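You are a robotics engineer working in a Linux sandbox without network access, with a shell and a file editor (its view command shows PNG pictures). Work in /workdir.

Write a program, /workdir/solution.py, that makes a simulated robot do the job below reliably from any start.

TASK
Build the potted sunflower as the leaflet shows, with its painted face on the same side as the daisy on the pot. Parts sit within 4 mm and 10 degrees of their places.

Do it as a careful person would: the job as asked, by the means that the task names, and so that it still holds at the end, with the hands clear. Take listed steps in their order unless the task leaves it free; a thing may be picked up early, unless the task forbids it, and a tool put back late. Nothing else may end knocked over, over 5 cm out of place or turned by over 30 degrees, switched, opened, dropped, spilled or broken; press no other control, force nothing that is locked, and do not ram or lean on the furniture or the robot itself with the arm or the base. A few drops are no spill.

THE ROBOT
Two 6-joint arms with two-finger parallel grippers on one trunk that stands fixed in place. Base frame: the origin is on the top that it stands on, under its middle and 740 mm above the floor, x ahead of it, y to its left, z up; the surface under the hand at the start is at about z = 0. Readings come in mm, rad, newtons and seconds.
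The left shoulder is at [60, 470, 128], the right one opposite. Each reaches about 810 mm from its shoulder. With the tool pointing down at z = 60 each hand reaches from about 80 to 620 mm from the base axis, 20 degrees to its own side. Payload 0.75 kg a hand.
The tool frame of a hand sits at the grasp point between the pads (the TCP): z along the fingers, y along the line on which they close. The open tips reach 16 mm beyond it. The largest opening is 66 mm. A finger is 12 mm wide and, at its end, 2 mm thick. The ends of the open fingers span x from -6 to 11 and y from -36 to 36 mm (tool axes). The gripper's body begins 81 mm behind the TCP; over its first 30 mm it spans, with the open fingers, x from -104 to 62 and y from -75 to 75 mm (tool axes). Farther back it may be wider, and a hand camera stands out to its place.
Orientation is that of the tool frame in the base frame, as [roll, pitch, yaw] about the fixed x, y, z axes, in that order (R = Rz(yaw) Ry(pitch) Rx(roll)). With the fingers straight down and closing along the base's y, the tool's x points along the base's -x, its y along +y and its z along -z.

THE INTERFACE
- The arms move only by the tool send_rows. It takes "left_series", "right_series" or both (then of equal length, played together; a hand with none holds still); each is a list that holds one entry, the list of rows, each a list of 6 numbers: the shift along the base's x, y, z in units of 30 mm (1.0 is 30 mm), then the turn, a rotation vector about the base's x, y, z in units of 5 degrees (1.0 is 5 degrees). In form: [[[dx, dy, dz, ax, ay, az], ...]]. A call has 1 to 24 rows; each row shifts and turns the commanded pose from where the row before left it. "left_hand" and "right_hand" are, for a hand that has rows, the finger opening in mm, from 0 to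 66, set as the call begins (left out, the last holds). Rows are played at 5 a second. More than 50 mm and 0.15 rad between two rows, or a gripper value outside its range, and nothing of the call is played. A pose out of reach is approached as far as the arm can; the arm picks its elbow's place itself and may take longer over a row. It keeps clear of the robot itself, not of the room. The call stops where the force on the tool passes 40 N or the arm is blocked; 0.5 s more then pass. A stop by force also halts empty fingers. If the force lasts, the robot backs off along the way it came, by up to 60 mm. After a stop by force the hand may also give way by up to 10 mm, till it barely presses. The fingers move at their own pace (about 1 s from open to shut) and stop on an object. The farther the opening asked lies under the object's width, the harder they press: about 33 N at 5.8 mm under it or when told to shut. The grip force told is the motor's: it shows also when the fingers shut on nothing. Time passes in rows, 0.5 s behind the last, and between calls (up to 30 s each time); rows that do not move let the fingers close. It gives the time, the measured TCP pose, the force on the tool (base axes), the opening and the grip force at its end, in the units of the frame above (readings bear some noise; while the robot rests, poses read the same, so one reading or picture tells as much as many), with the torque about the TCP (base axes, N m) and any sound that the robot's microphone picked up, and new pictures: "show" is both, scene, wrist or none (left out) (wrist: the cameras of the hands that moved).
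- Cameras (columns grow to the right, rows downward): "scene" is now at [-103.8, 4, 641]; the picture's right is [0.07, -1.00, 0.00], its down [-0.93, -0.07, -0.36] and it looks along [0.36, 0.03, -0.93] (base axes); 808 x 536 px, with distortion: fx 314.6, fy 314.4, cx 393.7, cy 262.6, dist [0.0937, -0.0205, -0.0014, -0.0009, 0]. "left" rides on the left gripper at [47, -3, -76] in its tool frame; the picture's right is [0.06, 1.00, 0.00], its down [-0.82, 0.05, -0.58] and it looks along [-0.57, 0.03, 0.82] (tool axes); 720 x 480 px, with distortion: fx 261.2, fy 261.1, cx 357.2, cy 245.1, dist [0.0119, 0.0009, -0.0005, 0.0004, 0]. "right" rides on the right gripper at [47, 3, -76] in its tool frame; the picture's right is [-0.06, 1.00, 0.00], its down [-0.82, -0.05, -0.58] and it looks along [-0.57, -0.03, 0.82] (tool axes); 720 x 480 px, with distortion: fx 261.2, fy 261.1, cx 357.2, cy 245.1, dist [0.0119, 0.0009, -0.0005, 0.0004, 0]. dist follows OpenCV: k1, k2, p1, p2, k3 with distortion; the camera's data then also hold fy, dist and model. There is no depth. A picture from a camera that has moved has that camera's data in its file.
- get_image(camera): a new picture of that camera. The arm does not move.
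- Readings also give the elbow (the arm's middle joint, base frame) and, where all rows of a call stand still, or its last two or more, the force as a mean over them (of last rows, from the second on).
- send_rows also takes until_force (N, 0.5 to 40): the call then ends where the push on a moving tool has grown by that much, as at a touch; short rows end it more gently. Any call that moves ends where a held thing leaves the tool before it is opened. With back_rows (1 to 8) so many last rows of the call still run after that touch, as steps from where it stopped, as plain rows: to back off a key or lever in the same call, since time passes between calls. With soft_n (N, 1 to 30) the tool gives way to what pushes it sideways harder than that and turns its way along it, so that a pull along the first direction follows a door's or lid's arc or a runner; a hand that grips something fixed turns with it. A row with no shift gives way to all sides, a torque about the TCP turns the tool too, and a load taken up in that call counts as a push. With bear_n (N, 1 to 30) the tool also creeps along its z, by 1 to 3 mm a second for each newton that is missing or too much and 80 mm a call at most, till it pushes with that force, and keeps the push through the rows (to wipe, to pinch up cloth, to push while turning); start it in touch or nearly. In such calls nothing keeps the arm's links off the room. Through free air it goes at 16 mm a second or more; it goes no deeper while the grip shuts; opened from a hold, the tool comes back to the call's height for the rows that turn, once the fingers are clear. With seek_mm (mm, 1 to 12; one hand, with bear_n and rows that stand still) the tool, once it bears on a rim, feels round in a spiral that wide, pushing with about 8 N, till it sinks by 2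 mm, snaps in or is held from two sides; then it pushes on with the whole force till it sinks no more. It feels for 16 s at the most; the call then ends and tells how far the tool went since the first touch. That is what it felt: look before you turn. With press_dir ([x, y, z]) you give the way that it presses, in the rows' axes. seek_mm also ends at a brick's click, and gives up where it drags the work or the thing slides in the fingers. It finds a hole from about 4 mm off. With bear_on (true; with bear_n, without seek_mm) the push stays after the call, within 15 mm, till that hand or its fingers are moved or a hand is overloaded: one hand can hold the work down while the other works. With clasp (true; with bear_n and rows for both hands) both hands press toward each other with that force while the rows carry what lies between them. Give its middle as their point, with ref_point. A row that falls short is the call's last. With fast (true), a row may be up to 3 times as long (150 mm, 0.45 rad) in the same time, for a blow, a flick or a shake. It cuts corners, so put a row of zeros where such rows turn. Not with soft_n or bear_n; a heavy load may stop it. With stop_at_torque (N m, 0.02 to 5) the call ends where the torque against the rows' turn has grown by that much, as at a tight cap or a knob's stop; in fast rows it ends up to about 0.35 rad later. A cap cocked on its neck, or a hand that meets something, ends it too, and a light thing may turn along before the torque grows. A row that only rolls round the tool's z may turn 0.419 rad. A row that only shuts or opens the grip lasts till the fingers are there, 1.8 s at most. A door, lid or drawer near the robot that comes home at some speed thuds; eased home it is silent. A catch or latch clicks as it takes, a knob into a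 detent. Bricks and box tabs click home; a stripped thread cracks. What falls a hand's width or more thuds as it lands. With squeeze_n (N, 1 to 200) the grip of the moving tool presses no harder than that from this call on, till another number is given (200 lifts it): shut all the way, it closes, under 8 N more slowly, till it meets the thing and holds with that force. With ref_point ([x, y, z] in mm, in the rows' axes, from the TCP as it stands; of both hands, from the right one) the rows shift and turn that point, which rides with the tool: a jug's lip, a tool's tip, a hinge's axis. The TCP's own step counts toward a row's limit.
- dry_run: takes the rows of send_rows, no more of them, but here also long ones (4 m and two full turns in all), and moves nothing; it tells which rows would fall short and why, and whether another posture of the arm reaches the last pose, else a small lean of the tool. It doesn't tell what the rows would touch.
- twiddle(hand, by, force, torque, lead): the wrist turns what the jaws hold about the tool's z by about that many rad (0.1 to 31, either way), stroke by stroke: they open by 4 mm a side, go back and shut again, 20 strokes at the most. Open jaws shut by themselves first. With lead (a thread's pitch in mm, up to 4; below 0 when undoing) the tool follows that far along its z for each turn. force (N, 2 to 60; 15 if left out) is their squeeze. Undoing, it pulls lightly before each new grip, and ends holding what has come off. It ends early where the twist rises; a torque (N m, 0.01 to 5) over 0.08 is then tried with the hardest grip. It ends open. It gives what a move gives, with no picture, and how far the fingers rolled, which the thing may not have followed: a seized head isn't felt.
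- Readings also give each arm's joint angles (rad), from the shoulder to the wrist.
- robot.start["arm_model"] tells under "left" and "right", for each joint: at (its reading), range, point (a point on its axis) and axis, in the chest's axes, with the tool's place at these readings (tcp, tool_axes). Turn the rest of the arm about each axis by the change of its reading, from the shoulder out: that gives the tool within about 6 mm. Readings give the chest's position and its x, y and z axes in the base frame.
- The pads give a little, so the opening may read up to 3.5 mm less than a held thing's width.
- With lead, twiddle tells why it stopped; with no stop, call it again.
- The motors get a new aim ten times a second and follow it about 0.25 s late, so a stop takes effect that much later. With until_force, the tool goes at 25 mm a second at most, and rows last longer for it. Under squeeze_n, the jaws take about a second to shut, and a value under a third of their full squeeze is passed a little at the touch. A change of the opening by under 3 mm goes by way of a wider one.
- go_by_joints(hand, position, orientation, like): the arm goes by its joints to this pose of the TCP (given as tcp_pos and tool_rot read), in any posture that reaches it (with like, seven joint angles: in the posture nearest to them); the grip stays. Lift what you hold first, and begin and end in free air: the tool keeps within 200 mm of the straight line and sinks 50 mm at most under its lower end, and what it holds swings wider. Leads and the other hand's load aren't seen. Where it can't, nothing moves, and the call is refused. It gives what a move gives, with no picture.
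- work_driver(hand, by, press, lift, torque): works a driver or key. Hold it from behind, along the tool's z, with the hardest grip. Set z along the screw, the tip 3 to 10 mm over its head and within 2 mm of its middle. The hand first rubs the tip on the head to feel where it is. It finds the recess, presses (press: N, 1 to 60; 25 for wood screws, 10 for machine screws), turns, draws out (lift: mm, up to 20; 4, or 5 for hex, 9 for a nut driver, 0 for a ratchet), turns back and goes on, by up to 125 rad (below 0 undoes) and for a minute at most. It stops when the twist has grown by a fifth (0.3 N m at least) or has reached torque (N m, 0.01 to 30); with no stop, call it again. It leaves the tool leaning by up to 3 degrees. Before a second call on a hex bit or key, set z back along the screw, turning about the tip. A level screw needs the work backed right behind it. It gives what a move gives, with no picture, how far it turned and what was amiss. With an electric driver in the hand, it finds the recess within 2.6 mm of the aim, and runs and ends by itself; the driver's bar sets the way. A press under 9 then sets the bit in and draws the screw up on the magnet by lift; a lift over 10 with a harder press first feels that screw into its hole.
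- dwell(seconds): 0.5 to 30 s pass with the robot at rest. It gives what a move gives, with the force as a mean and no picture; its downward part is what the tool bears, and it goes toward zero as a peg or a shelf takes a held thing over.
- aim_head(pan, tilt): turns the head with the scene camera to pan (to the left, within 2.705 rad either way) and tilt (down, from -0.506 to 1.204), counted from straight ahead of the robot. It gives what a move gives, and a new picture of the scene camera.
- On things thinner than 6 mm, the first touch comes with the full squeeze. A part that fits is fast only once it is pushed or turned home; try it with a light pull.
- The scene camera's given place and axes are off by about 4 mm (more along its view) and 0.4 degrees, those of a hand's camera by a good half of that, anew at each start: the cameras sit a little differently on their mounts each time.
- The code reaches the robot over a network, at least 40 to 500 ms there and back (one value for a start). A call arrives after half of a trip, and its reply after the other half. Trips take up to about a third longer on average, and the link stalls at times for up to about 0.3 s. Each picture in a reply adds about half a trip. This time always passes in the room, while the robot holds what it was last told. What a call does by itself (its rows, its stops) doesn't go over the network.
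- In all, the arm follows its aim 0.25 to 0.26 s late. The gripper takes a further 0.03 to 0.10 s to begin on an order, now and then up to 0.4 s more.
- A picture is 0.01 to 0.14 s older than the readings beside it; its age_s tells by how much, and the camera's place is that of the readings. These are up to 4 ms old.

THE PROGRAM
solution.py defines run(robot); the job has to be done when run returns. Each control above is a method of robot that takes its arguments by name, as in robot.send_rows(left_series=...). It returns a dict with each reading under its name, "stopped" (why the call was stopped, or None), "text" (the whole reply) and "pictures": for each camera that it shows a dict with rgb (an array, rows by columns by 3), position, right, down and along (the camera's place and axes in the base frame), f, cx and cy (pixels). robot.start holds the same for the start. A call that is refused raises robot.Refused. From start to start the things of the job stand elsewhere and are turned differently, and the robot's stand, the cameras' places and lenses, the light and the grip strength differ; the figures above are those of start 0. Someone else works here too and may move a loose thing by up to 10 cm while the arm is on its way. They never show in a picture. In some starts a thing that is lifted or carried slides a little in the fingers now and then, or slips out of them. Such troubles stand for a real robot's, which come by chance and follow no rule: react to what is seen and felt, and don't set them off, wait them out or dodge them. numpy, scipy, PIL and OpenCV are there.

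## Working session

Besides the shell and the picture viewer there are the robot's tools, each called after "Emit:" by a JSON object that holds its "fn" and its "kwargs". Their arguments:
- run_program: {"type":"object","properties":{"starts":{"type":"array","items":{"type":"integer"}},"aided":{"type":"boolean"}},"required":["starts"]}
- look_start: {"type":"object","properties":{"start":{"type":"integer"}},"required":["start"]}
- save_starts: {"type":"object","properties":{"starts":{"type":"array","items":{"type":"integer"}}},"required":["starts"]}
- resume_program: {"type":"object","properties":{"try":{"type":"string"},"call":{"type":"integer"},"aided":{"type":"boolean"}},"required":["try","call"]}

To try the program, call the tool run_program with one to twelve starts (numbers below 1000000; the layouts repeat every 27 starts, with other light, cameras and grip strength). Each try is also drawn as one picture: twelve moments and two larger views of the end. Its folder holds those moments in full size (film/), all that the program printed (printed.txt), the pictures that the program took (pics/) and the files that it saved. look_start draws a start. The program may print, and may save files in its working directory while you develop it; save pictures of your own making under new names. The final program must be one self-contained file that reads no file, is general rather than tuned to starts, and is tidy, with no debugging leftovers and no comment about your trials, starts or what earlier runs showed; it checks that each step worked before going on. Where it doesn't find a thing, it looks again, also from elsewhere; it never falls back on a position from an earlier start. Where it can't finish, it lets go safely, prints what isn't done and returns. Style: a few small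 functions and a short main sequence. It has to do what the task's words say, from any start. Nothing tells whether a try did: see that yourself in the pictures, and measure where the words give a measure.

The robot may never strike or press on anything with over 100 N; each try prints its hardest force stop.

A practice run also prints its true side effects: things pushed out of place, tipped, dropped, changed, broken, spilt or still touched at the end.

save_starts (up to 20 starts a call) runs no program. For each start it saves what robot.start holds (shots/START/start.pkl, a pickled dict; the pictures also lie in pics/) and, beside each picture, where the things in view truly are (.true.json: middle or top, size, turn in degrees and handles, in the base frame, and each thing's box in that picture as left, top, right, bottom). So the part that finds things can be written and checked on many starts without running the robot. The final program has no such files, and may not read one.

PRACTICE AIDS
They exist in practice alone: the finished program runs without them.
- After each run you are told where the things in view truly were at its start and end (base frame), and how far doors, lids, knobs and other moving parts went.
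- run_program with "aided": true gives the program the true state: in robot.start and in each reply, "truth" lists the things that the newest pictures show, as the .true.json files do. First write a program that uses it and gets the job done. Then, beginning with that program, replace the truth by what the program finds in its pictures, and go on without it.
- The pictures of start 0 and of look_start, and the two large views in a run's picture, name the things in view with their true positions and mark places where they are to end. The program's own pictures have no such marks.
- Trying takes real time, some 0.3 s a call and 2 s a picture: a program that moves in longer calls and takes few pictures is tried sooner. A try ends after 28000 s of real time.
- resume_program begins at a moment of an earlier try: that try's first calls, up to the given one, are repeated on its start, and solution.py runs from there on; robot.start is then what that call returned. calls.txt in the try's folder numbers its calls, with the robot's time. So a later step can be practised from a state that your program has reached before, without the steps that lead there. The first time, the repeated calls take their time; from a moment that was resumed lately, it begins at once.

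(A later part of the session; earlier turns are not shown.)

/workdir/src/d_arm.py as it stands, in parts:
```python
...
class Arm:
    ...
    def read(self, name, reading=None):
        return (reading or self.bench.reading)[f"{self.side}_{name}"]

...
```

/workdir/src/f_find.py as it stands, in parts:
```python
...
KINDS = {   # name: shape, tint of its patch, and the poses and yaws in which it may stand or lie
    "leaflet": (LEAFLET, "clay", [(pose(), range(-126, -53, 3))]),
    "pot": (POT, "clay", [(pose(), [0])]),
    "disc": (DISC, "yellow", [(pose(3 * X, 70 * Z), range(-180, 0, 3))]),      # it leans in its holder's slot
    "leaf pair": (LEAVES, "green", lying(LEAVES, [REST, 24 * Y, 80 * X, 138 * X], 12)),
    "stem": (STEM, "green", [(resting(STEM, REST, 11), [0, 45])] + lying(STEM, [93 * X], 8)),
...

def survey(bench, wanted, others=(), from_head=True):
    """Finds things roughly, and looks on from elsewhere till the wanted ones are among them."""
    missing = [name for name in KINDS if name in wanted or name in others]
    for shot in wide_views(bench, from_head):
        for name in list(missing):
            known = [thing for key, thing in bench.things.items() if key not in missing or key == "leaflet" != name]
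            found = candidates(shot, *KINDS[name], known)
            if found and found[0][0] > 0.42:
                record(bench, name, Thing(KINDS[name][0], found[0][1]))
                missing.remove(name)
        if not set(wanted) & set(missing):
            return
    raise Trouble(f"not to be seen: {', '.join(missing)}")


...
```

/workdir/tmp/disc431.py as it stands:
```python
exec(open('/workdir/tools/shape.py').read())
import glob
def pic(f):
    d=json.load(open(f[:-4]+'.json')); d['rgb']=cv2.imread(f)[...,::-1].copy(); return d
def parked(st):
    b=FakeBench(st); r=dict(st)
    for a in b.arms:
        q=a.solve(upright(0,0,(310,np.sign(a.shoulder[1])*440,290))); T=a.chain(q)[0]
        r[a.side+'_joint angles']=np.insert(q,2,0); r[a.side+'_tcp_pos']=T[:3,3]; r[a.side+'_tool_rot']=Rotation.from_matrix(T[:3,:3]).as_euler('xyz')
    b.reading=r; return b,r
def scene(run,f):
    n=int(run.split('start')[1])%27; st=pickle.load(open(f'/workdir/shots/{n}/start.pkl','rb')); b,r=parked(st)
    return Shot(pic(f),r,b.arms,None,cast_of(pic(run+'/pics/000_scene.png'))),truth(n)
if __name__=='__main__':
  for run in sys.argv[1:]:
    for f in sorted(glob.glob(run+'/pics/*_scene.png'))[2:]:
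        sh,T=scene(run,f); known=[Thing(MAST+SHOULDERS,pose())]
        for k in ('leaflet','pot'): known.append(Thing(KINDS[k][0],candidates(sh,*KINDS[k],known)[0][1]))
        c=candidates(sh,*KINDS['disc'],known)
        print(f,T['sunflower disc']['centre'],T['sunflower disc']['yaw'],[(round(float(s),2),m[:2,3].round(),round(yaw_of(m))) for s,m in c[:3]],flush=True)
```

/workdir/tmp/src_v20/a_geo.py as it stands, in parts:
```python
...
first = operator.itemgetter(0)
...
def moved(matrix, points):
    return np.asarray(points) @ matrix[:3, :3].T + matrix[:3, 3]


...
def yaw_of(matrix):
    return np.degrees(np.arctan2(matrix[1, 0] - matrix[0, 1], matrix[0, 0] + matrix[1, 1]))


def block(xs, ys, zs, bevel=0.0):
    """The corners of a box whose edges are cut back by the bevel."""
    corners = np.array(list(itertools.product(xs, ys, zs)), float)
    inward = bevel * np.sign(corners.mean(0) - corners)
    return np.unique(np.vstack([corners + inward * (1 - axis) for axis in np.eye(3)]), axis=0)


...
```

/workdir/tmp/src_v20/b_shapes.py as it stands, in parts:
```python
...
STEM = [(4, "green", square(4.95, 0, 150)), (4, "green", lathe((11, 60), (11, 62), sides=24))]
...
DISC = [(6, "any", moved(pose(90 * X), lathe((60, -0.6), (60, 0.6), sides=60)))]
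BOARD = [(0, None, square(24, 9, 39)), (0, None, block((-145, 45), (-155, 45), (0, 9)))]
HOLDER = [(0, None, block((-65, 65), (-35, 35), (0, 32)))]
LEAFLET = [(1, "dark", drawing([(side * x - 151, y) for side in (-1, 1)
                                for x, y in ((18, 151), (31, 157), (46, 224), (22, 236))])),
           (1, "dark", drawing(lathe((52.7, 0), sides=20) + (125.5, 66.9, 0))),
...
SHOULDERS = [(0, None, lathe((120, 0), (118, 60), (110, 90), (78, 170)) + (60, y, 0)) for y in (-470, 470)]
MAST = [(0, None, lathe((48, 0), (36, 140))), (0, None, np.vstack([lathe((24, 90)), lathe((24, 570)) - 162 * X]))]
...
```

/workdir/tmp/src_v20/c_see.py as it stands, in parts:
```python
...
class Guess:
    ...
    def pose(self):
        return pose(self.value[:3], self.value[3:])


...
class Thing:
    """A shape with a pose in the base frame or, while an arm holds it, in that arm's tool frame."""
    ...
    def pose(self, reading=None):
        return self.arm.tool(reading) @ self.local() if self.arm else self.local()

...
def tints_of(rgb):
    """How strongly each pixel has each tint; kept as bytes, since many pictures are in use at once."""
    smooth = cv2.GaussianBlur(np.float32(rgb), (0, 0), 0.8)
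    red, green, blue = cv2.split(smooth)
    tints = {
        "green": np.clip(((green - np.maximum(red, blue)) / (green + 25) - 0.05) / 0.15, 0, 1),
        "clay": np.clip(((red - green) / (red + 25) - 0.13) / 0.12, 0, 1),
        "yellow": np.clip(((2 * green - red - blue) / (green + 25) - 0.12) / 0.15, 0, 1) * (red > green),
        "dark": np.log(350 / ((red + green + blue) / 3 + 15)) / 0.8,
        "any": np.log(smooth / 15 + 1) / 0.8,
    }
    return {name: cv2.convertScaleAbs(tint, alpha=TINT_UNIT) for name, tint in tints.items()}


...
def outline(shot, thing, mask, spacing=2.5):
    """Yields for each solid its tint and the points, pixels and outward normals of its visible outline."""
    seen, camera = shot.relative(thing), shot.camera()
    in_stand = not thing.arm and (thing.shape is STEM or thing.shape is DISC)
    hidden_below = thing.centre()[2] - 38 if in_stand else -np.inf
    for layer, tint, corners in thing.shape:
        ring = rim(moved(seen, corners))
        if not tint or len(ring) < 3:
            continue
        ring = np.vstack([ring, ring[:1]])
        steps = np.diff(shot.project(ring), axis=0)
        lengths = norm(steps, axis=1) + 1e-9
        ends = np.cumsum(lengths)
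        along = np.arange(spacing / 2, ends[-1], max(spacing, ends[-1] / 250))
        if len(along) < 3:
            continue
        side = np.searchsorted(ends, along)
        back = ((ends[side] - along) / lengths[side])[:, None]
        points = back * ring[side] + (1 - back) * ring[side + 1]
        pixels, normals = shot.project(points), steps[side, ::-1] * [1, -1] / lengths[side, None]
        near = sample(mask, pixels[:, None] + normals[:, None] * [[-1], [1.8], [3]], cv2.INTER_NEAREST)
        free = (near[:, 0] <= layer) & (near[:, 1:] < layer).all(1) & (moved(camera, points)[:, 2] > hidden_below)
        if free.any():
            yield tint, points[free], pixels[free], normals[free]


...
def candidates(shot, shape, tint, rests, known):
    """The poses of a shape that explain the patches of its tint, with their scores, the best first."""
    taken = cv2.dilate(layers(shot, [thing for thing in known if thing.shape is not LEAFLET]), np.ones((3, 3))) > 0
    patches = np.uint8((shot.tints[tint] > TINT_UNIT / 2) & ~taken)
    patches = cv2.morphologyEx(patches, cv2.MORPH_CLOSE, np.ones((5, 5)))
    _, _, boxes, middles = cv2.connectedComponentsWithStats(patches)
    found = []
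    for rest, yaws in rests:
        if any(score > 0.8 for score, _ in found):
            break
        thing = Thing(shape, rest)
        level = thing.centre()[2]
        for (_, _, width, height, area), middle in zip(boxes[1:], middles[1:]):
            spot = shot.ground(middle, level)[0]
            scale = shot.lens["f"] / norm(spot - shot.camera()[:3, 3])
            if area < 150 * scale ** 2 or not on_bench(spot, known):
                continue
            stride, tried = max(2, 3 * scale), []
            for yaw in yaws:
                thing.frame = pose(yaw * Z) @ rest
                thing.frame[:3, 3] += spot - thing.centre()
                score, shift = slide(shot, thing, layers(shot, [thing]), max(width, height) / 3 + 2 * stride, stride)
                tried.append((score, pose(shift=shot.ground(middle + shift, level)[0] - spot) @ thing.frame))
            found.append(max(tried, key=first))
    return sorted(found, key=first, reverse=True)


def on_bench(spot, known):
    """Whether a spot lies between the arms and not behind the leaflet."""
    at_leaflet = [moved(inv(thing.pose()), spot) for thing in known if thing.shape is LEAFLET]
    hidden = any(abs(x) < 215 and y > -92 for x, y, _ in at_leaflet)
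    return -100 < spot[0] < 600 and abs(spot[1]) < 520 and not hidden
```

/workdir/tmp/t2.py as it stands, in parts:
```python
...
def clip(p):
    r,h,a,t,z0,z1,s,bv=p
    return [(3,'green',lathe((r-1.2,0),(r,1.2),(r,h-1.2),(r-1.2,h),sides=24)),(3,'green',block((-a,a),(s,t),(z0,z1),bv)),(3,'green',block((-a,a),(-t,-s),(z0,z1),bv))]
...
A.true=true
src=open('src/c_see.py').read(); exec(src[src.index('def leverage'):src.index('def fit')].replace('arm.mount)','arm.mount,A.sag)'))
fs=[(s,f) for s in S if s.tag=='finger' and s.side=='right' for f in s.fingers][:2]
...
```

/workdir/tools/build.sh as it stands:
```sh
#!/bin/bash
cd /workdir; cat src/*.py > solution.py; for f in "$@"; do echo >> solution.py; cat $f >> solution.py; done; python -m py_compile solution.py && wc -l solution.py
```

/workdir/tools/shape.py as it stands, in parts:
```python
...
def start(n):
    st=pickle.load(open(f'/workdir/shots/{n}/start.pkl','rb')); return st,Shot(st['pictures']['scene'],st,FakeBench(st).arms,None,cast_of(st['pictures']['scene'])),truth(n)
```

View /workdir/tmp/m.png

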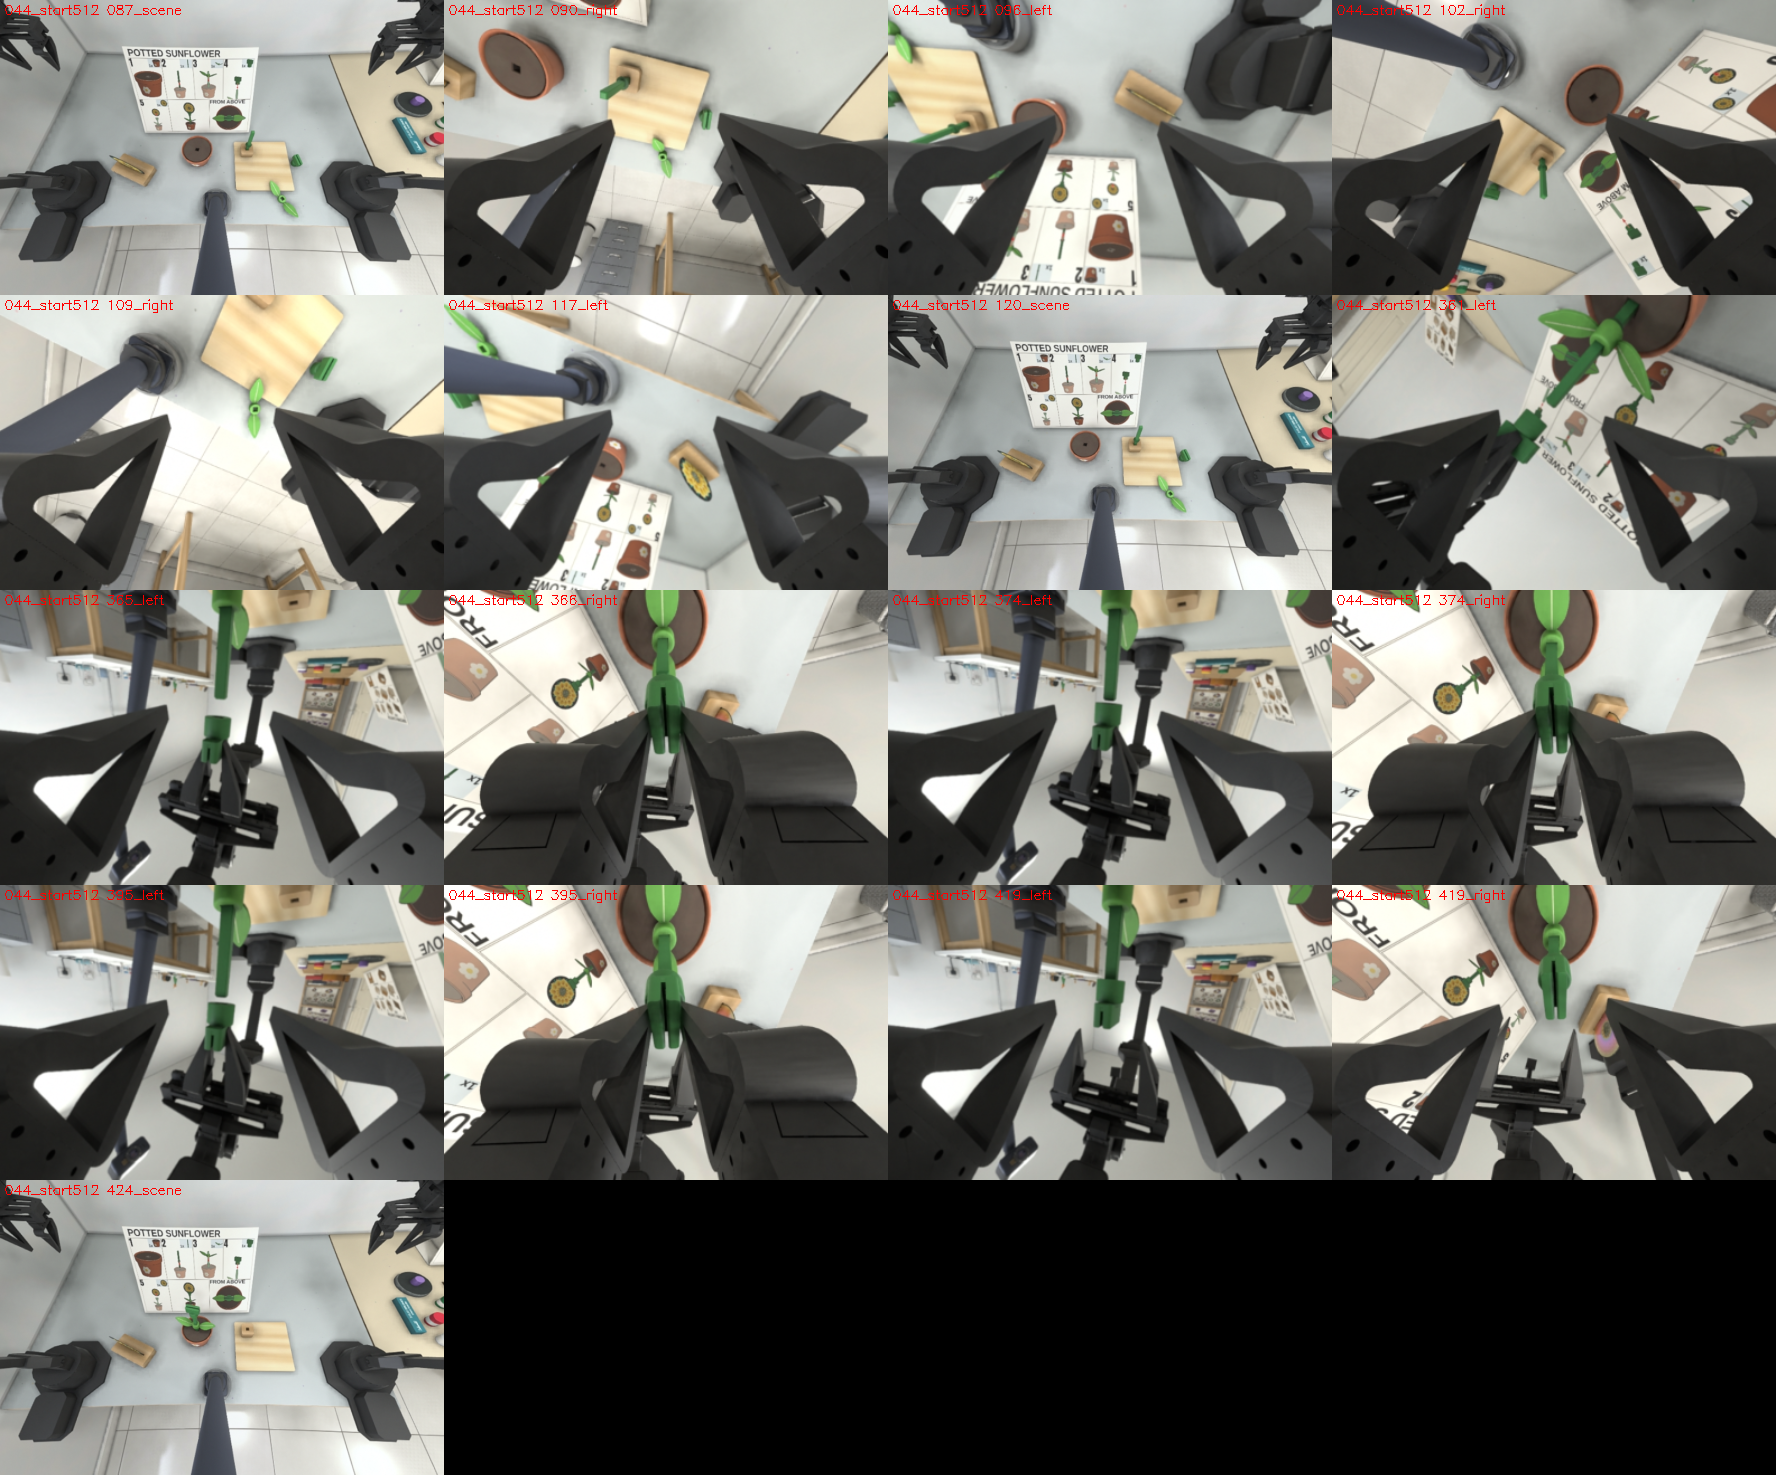

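```bash
cd /workdir && cp -r src tmp/src_v22 && python - <<'E'
def sub(f,a,b):
    s=open(f).read(); assert s.count(a)==1,(f,a,s.count(a)); open(f,'w').write(s.replace(a,b))
sub('src/b_shapes.py','''HOLDER = [(0, None, block((-65, 65), (-35, 35), (0, 32)))]
''','''HOLDER = [(0, None, block((-65, 65), (-35, 35), (0, 32)))]
DISC_IN_HOLDER = [(6, "any", moved(pose(3 * X), DISC[0][2])), (5, "wood", HOLDER[0][2] + (0, 2.5, -70))]
''')
sub('src/c_see.py','''        "dark": np.log(350''','''        "wood": np.clip(((red - blue) / (red + 25) - 0.12) / 0.15, 0, 1) * (red > green),
        "dark": np.log(350''')
sub('src/c_see.py','''(thing.shape is STEM or thing.shape is DISC)''','''any(thing.shape is shape for shape in (STEM, DISC, DISC_IN_HOLDER))''')
sub('src/c_see.py','''        thing = Thing(shape, rest)
''','''        thing = Thing(DISC_IN_HOLDER if shape is DISC else shape, rest)      # edge-on, a disc alone is but a line
''')
sub('src/f_find.py','''(DISC, "yellow", [(pose(3 * X, 70 * Z), range(-180, 0, 3))]),      # it leans in its holder's slot''','''(DISC, "wood", [(pose(shift=70 * Z), range(-180, 0, 4))]),''')
E
cat > tmp/disc_try3.py <<'E'
__name__='x'
exec(open('/workdir/tmp/disc431.py').read())
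import time
def cases():
    for n in list(range(27))+list(range(1000,1040)):
        yield str(n),lambda n=n:start(n)[1:]
    for run in sorted(glob.glob('runs/038_start*')+glob.glob('runs/04[14]_start*')):
        fs=sorted(glob.glob(run+'/pics/*_scene.png'))
        for f in (fs[2:] if run[-3:] in('431','512') else fs[2:3]+fs[12:13]): yield run[14:]+f[-14:-10],lambda run=run,f=f:scene(run,f)
R=[]
for name,get in list(cases())[int(sys.argv[1])::2]:
    sh,T=get()
    if 'sunflower disc' not in T: continue
    t=T['sunflower disc']; known=[Thing(MAST+SHOULDERS,pose())]
    for k in ('leaflet','pot'):
        c=candidates(sh,*KINDS[k],known)
        if c: known.append(Thing(KINDS[k][0],c[0][1]))
    t0=time.process_time(); c=candidates(sh,*KINDS['disc'],known); dt=time.process_time()-t0
    e=norm(c[0][1][:2,3]-t['centre'][:2]); y=abs((yaw_of(c[0][1])-t['yaw']+90)%180-90); false=max([s for s,m in c if norm(m[:2,3]-t['centre'][:2])>30]+[0])
    R.append((c[0][0],e,y,false,dt))
    if e>14 or y>5 or c[0][0]<.7 or false>.5: print(name,np.round(R[-1],2),flush=True)
print(len(R),'score,err,yaw,false,time\n',np.percentile(R,[0,5,50,95,100],axis=0))
E
(python tmp/disc_try3.py 0 > tmp/d0.txt 2>&1 &) ; python tmp/disc_try3.py 1; sleep 6; cat tmp/d0.txt
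```

```text
1 [0.94 8.27 4.   0.61 1.01]
3 [0.75 6.1  1.   0.58 1.38]
5 [0.94 9.73 1.   0.67 1.02]
7 [0.9  4.93 1.   0.54 0.67]
9 [0.86 7.43 2.   0.69 0.78]
11 [0.99 8.06 1.   0.69 1.91]
13 [  1.   891.94  10.     1.     1.68]
17 [0.74 1.77 1.   0.51 1.12]
19 [  0.8  435.55  69.     0.8    0.52]
21 [0.84 6.09 1.   0.54 0.71]
23 [0.96 9.03 1.   0.68 0.65]
25 [0.96 5.28 1.   0.63 0.93]
1000 [0.92 2.6  4.   0.72 0.92]
1002 [0.64 7.27 1.   0.62 0.71]
1004 [0.91 2.57 3.   0.54 0.84]
1006 [0.93 6.48 1.   0.69 0.7 ]
1008 [ 0.93 11.89  2.    0.72  1.23]
1010 [0.95 6.18 1.   0.79 1.67]
1012 [0.66 6.44 2.   0.58 1.26]
1014 [0.94 5.21 2.   0.66 0.67]
1016 [  0.65 389.41  75.     0.65   0.61]
1018 [0.81 3.2  3.   0.66 1.59]
1020 [0.93 9.65 1.   0.69 0.8 ]
1022 [0.91 3.43 3.   0.63 0.76]
1024 [0.97 9.68 1.   0.61 0.63]
1026 [0.96 1.95 1.   0.65 0.81]
1028 [0.99 6.68 1.   0.65 1.22]
1030 [0.75 0.81 1.   0.62 0.75]
1032 [0.94 4.39 4.   0.61 0.9 ]
1034 [0.99 7.12 2.   0.61 1.22]
1036 [0.79 7.49 1.   0.6  1.26]
1038 [0.76 7.44 1.   0.51 0.71]
324/007 [0.97 5.11 1.   0.62 1.43]
325/007 [0.93 8.55 0.   0.76 1.49]
326/007 [0.97 3.52 3.   0.69 0.71]
54005/007 [0.94 4.36 1.   0.58 0.99]
54008/007 [ 0.92 10.66  2.    0.6   0.58]
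54014/007 [0.99 3.86 1.   0.79 0.7 ]
54017/006 [0.69 4.58 1.   0.59 0.73]
54018/007 [ 0.97 12.56  3.    0.69  1.17]
54020/007 [0.93 6.05 1.   0.65 0.66]
54025/007 [1.   6.27 1.   0.67 0.51]
81001/007 [0.95 5.3  4.   0.71 1.08]
81014/007 [0.96 5.83 1.   0.57 0.69]
405/007 [0.95 6.72 1.   0.6  0.76]
406/007 [0.97 9.08 0.   0.65 0.63]
407/007 [0.92 2.52 1.   0.66 0.86]
413/007 [0.89 9.04 2.   0.66 0.6 ]
419/007 [ 0.97 15.53  1.    0.56  1.01]
420/007 [0.91 4.13 2.   0.65 0.82]
423/007 [ 0.99 11.31  3.    0.71  0.5 ]
428/007 [ 0.92 11.38  3.    0.62  0.75]
430/007 [ 0.97 12.66  1.    0.56  0.69]
431/007 [0.64 6.31 1.   0.57 0.64]
431/089 [  0.62 396.55  27.     0.62   0.63]
431/092 [  0.61 371.61  59.     0.61   0.73]
431/176 [  0.64 371.51  59.     0.64   0.68]
431/263 [  0.57 397.05  31.     0.57   0.75]
431/339 [ 0.58 14.    1.    0.54  0.66]
446/007 [0.99 6.13 1.   0.76 0.56]
473/007 [0.95 7.83 1.   0.61 0.75]
489/007 [ 0.71 11.26  3.    0.67  0.53]
490/007 [0.78 4.61 1.   0.6  0.83]
495/007 [0.97 3.26 2.   0.61 1.65]
496/007 [0.9  8.85 1.   0.63 1.66]
498/007 [0.74 7.15 1.   0.6  0.62]
499/007 [  0.77 360.62  30.     0.77   1.41]
502/007 [  0.79 375.73  80.     0.79   0.6 ]
503/007 [0.71 3.25 1.   0.55 1.07]
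505/007 [0.89 7.61 3.   0.71 0.96]
507/007 [0.89 9.95 1.   0.59 0.84]
510/007 [0.9  6.8  3.   0.65 1.35]
512/007 [  0.65 258.68  41.     0.65   0.58]
512/087 [  0.65 379.3   51.     0.65   0.6 ]
512/122 [  0.65 379.7   51.     0.65   0.57]
512/220 [  0.65 378.82  51.     0.65   0.59]
512/320 [  0.72 253.08  45.     0.72   0.55]
512/424 [  0.63 394.08  23.     0.63   0.45]
79 score,err,yaw,false,time
 [[  0.57   0.81   0.     0.48   0.45]
 [  0.63   2.57   1.     0.54   0.53]
 [  0.91   7.44   1.     0.64   0.75]
 [  0.99 394.33  59.     0.79   1.65]
 [  1.   891.94  80.     1.     1.91]]
0 [ 0.95 10.39  1.    0.63  1.08]
2 [0.93 8.39 1.   0.64 0.96]
4 [0.79 0.56 1.   0.67 0.7 ]
6 [0.95 7.63 0.   0.75 1.13]
8 [0.94 6.55 2.   0.52 1.77]
10 [0.71 4.79 1.   0.65 0.56]
12 [ 0.83 16.47  5.    0.53  1.31]
14 [0.99 8.32 1.   0.72 1.11]
16 [  0.77 355.36  76.     0.77   1.32]
18 [0.96 7.23 3.   0.63 1.  ]
20 [0.88 4.83 5.   0.54 0.72]
22 [ 0.92 14.67  4.    0.7   0.64]
24 [0.83 9.76 1.   0.56 1.19]
26 [0.64 7.46 5.   0.62 1.5 ]
1001 [0.94 1.58 3.   0.68 0.89]
1003 [0.81 5.5  7.   0.57 0.97]
1005 [0.94 9.66 0.   0.77 1.  ]
1007 [0.97 7.21 2.   0.64 0.6 ]
1009 [0.79 9.09 1.   0.64 0.87]
1013 [0.95 6.08 3.   0.64 1.15]
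1015 [0.66 5.71 0.   0.61 1.08]
1017 [0.95 5.97 3.   0.67 1.62]
1019 [0.97 6.19 1.   0.69 0.78]
1021 [ 0.93 11.26  4.    0.73  0.94]
1023 [0.93 6.   1.   0.67 0.79]
1025 [0.68 4.79 5.   0.66 2.43]
1027 [0.88 2.75 0.   0.73 1.41]
1029 [0.75 7.2  1.   0.52 1.45]
1031 [ 0.97 14.57  3.    0.6   1.39]
1033 [0.9  6.99 1.   0.62 0.81]
1035 [0.92 5.69 2.   0.7  0.49]
1037 [0.92 5.74 3.   0.58 0.55]
1039 [  0.71 181.55  30.     0.71   0.75]
324/313 [0.97 5.15 1.   0.61 1.32]
325/378 [0.96 8.56 0.   0.76 1.41]
326/354 [0.97 3.57 1.   0.78 0.82]
54005/316 [0.95 4.39 1.   0.62 0.94]
54008/399 [ 0.88 10.56  2.    0.54  0.48]
54014/364 [1.   3.83 1.   0.7  0.78]
54017/229 [0.72 6.06 1.   0.65 0.73]
54018/363 [ 0.97 12.61  3.    0.59  1.03]
54020/352 [0.92 6.03 1.   0.68 0.65]
54025/358 [1.   6.1  1.   0.66 0.43]
81001/250 [0.95 5.27 4.   0.8  1.02]
81014/260 [0.96 5.79 1.   0.58 0.66]
405/379 [0.95 6.79 1.   0.65 0.66]
406/383 [0.97 9.12 0.   0.67 0.74]
407/345 [0.92 2.5  1.   0.69 1.12]
413/361 [0.95 7.75 2.   0.68 0.65]
419/371 [ 0.96 15.52  1.    0.53  1.01]
420/285 [0.93 3.42 2.   0.66 0.79]
423/380 [ 0.97 11.27  3.    0.7   0.39]
428/352 [ 0.93 11.56  1.    0.56  0.81]
430/377 [ 0.99 12.65  1.    0.55  0.65]
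431/088 [0.67 8.63 3.   0.62 0.73]
431/090 [0.66 8.67 3.   0.58 0.68]
431/093 [0.67 7.12 3.   0.63 0.71]
431/177 [0.67 8.69 3.   0.6  0.71]
431/264 [0.66 8.8  3.   0.52 0.74]
431/340 [ 0.63 13.9   1.    0.53  0.63]
446/360 [0.99 5.97 1.   0.67 0.61]
473/301 [0.95 7.77 1.   0.62 0.77]
489/351 [  0.79 253.03  51.     0.79   0.56]
490/382 [0.78 4.62 1.   0.62 1.04]
495/361 [0.95 3.24 2.   0.64 1.66]
496/393 [0.91 8.91 1.   0.71 1.66]
498/357 [0.69 3.27 5.   0.56 0.61]
499/365 [  0.77 360.53  30.     0.77   1.39]
502/382 [  0.72 207.62  60.     0.72   0.56]
505/371 [0.89 7.65 3.   0.74 0.93]
507/227 [0.88 9.85 1.   0.58 0.85]
510/386 [0.9  7.13 1.   0.6  1.35]
512/086 [  0.65 379.55  51.     0.65   0.54]
512/120 [  0.65 255.69  41.     0.65   0.53]
512/123 [  0.66 378.8   51.     0.66   0.52]
512/221 [  0.69 250.51  45.     0.69   0.51]
512/321 [  0.72 250.51  45.     0.72   0.51]
512/425 [  0.63 375.68  55.     0.63   0.48]
80 score,err,yaw,false,time
 [[  0.63   0.56   0.     0.46   0.39]
 [  0.65   3.22   0.     0.52   0.49]
 [  0.91   7.64   2.     0.64   0.81]
 [  0.99 355.61  51.     0.77   1.66]
 [  1.   379.55  76.     0.8    2.43]]
```

```bash
cd /workdir && python - <<'E'
def sub(f,a,b):
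    s=open(f).read(); assert s.count(a)==1,(f,a,s.count(a)); open(f,'w').write(s.replace(a,b))
sub('src/c_see.py','''any(thing.shape is shape for shape in (STEM, DISC, DISC_IN_HOLDER))''','''(thing.shape is STEM or thing.shape is DISC)''')
sub('src/b_shapes.py','''DISC_IN_HOLDER = [(6, "any", moved(pose(3 * X), DISC[0][2])), (5, "wood", HOLDER[0][2] + (0, 2.5, -70))]
''','''DISC_IN_HOLDER = [(6, "any", np.maximum(moved(pose(3 * X), DISC[0][2]), (-60, -60, -38))),
                  (5, "wood", HOLDER[0][2] + (0, 2.5, -70))]
''')
E
sed -i 's/false>.5: print/false>c[0][0]-.15: print/' tmp/disc_try3.py
(python tmp/disc_try3.py 0 > tmp/d0.txt 2>&1 &) ; python tmp/disc_try3.py 1; sleep 15; cat tmp/d0.txt
```

```text
3 [0.65 2.61 1.   0.35 2.42]
9 [0.68 4.99 2.   0.35 1.17]
13 [0.68 1.04 2.   0.38 2.96]
15 [0.69 7.19 2.   0.34 1.85]
17 [0.62 4.41 1.   0.35 1.47]
19 [0.64 6.91 1.   0.38 0.75]
21 [0.63 3.53 1.   0.4  0.91]
1002 [0.63 7.95 1.   0.37 1.01]
1012 [0.65 5.54 2.   0.35 1.88]
1014 [0.69 3.5  2.   0.34 1.03]
1016 [0.62 5.83 1.   0.38 0.99]
1018 [0.62 5.53 1.   0.36 3.3 ]
1030 [0.67 7.67 1.   0.34 1.33]
1036 [0.7  5.25 1.   0.36 1.96]
1038 [0.7  5.87 1.   0.35 0.92]
419/007 [ 0.78 17.96  1.    0.35  1.75]
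431/007 [0.59 2.89 1.   0.35 0.99]
431/089 [0.62 4.57 3.   0.35 1.03]
431/092 [0.62 4.6  3.   0.35 0.96]
431/176 [0.62 4.59 3.   0.35 0.97]
431/263 [0.62 4.58 3.   0.35 0.98]
431/339 [ 0.58 11.29  1.    0.35  0.86]
489/007 [0.66 8.71 3.   0.36 0.72]
490/007 [0.7  2.22 1.   0.35 1.23]
495/007 [0.66 2.43 2.   0.35 2.79]
498/007 [0.58 5.58 1.   0.34 0.85]
499/007 [0.65 8.14 2.   0.34 2.07]
502/007 [0.63 8.57 0.   0.37 0.89]
503/007 [0.69 5.28 1.   0.36 1.58]
505/007 [0.63 2.04 1.   0.36 1.51]
507/007 [0.61 5.54 1.   0.34 1.14]
512/007 [0.66 4.64 1.   0.36 0.82]
512/087 [0.66 4.65 1.   0.35 0.84]
512/122 [0.66 4.63 1.   0.35 0.82]
512/220 [0.66 4.59 1.   0.35 0.82]
512/320 [0.67 4.61 1.   0.35 0.82]
512/424 [0.58 6.74 1.   0.35 0.72]
79 score,err,yaw,false,time
 [[ 0.58  0.47  0.    0.32  0.72]
 [ 0.61  1.01  0.    0.33  0.8 ]
 [ 0.72  5.54  1.    0.35  1.16]
 [ 0.83 10.66  3.    0.38  2.8 ]
 [ 0.85 17.96  4.    0.4   3.62]]
4 [0.7  2.59 1.   0.37 1.08]
10 [0.64 3.11 1.   0.34 0.81]
12 [0.68 6.07 1.   0.35 2.05]
16 [0.66 4.5  0.   0.35 2.23]
24 [0.7  5.66 1.   0.36 1.38]
26 [0.65 1.68 1.   0.34 2.09]
1003 [0.65 2.78 1.   0.32 1.4 ]
1009 [0.64 4.72 1.   0.33 1.38]
1011 [0.61 4.1  1.   0.33 3.09]
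1023 [0.67 7.84 1.   0.36 1.32]
1029 [0.67 9.46 1.   0.34 2.32]
1035 [0.67 5.75 2.   0.36 0.81]
1039 [0.64 7.37 2.   0.38 1.03]
419/371 [ 0.78 17.94  1.    0.32  1.58]
431/088 [0.62 4.56 3.   0.35 0.97]
431/090 [0.62 4.56 3.   0.34 1.01]
431/093 [0.62 4.55 3.   0.35 0.96]
431/177 [0.62 4.59 3.   0.35 0.99]
431/264 [0.62 4.57 3.   0.35 0.99]
431/340 [ 0.58 11.2   1.    0.35  0.9 ]
489/351 [0.66 8.59 3.   0.34 0.78]
495/361 [0.66 2.4  2.   0.35 2.85]
498/357 [0.59 5.67 1.   0.33 0.77]
499/365 [0.65 8.11 2.   0.33 1.93]
502/382 [0.63 8.51 0.   0.31 0.85]
503/361 [0.69 5.24 1.   0.34 1.53]
505/371 [0.63 2.01 1.   0.34 1.36]
507/227 [0.6  8.63 5.   0.34 1.2 ]
512/086 [0.67 4.63 1.   0.35 0.82]
512/120 [0.66 4.66 1.   0.35 0.79]
512/123 [0.66 4.66 1.   0.35 0.84]
512/221 [0.66 4.64 1.   0.35 0.83]
512/321 [0.66 4.68 1.   0.35 0.85]
512/425 [0.58 6.72 1.   0.35 0.77]
80 score,err,yaw,false,time
 [[ 0.58  0.53  0.    0.31  0.7 ]
 [ 0.61  2.    0.    0.32  0.77]
 [ 0.72  5.5   1.    0.35  1.27]
 [ 0.81 10.69  3.    0.38  2.84]
 [ 0.84 17.94  5.    0.39  4.69]]
```

```bash
cd /workdir && python - <<'E'
def sub(f,a,b):
    s=open(f).read(); assert s.count(a)==1,(f,a,s.count(a)); open(f,'w').write(s.replace(a,b))
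sub('src/c_see.py','''        thing = Thing(DISC_IN_HOLDER if shape is DISC else shape, rest)      # edge-on, a disc alone is but a line
''','''        thing = Thing(shape, rest)
''')
sub('src/c_see.py','''            if area < 150 * scale ** 2 or not on_bench(spot, known):''','''            if not (150 < area / scale ** 2 < 80000 and on_bench(spot, known)):''')
sub('src/f_find.py','''(DISC, "wood", [(pose(shift=70 * Z), range(-180, 0, 4))]),''','''(DISC, "yellow", [(pose(shift=70 * Z), range(-180, 0, 4))]),''')
sub('src/f_find.py','''def survey(bench, wanted''','''def sightings(shot, name, known):
    """Where a thing may be, the best first; edge-on the disc is a mere line, so it is sought with its holder first."""
    shape, tint, rests = KINDS[name]
    in_holder = candidates(shot, DISC_IN_HOLDER, "wood", rests, known) if shape is DISC else []
    return [each for each in in_holder if each[0] > 0.52] or candidates(shot, shape, tint, rests, known)


def survey(bench, wanted''')
sub('src/f_find.py','''            found = candidates(shot, *KINDS[name], known)
''','''            found = sightings(shot, name, known)
''')
E
cat > tmp/disc_try4.py <<'E'
__name__='x'
exec(open('/workdir/tmp/disc431.py').read())
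for run,n in (('044_start505',465),('038_start81001',573),('041_start406',-1),('038_start54005',-1)):
    run='runs/'+run; f=sorted(glob.glob(run+'/pics/*_scene.png'))[-1]; sh,T=scene(run,f); t=T['sunflower disc']
    print(f,[(round(float(s),2),round(norm(m[:2,3]-t['centre'][:2]))) for s,m in candidates(sh,DISC_IN_HOLDER,'wood',KINDS['disc'][2],[])[:3]])
E
python tmp/disc_try4.py
sed -i "s/c=candidates(sh,\*KINDS\['disc'\],known)/c=sightings(sh,'disc',known)/; s/c\[0\]\[0\]<.7 or/c[0][0]<.6 or/" tmp/disc_try3.py
(python tmp/disc_try3.py 0 > tmp/d0.txt 2>&1 &) ; python tmp/disc_try3.py 1; sleep 15; cat tmp/d0.txt
```

```text
runs/044_start505/pics/466_scene.png [(0.48, 6), (0.46, 241), (0.4, 447)]
runs/038_start81001/pics/574_scene.png [(0.53, 3), (0.52, 215), (0.42, 350)]
runs/041_start406/pics/648_scene.png [(0.61, 244), (0.54, 13), (0.42, 337)]
runs/038_start54005/pics/488_scene.png [(0.5, 4), (0.5, 291), (0.43, 356)]
419/007 [ 0.78 17.96  1.    0.    1.43]
431/007 [0.59 2.89 1.   0.   0.82]
431/339 [ 0.58 11.29  1.    0.    0.76]
498/007 [0.58 5.58 1.   0.   0.85]
512/424 [0.58 6.74 1.   0.   0.76]
79 score,err,yaw,false,time
 [[ 0.58  0.47  0.    0.    0.65]
 [ 0.61  1.01  0.    0.    0.75]
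 [ 0.72  5.54  1.    0.    1.1 ]
 [ 0.83 10.66  3.    0.    2.85]
 [ 0.85 17.96  4.    0.    3.8 ]]
419/371 [ 0.78 17.94  1.    0.    1.28]
431/340 [ 0.58 11.2   1.    0.    0.74]
498/357 [0.59 5.67 1.   0.   0.79]
507/227 [0.6  8.63 5.   0.   1.35]
512/425 [0.58 6.72 1.   0.   0.75]
80 score,err,yaw,false,time
 [[ 0.58  0.53  0.    0.    0.58]
 [ 0.61  2.    0.    0.    0.68]
 [ 0.72  5.5   1.    0.    1.16]
 [ 0.81 10.69  3.    0.    2.72]
 [ 0.84 17.94  5.    0.    4.28]]
```

```bash
cd /workdir && sed -i 's/if each\[0\] > 0.52\]/if each[0] > 0.54]/' src/f_find.py && tools/build.sh && awk 'length>120' solution.py | wc -l && diff tmp/final_v22.py solution.py; cp solution.py tmp/final_v23.py; md5sum solution.py; timeout 300 python tools/fake.py 26; rm -rf runs/038_start{324,325,326,54008,54018,54020,54025}/pics
```

```text
1397 solution.py
0
132a133,134
> DISC_IN_HOLDER = [(6, "any", np.maximum(moved(pose(3 * X), DISC[0][2]), (-60, -60, -38))),
>                   (5, "wood", HOLDER[0][2] + (0, 2.5, -70))]
219a222
>         "wood": np.clip(((red - blue) / (red + 25) - 0.12) / 0.15, 0, 1) * (red > green),
434c437
<             if area < 150 * scale ** 2 or not on_bench(spot, known):
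---
>             if not (150 < area / scale ** 2 < 80000 and on_bench(spot, known)):
836c839
<     "disc": (DISC, "yellow", [(pose(3 * X, 70 * Z), range(-180, 0, 3))]),      # it leans in its holder's slot
---
>     "disc": (DISC, "yellow", [(pose(shift=70 * Z), range(-180, 0, 4))]),
889a893,899
> def sightings(shot, name, known):
>     """Where a thing may be, the best first; edge-on the disc is a mere line, so it is sought with its holder first."""
>     shape, tint, rests = KINDS[name]
>     in_holder = candidates(shot, DISC_IN_HOLDER, "wood", rests, known) if shape is DISC else []
>     return [each for each in in_holder if each[0] > 0.54] or candidates(shot, shape, tint, rests, known)
> 
> 
896c906
<             found = candidates(shot, *KINDS[name], known)
---
>             found = sightings(shot, name, known)
bdf13a57ba6ea0eae74b1fe6e9a06191  solution.py
26 t672 c374 p78 cpu11 | stem r0 10 16/15 | leaf pair r1 25 14/13 | clip r0 15 11/11 | disc l0 0 15/12 | <the sunflower is built>
```

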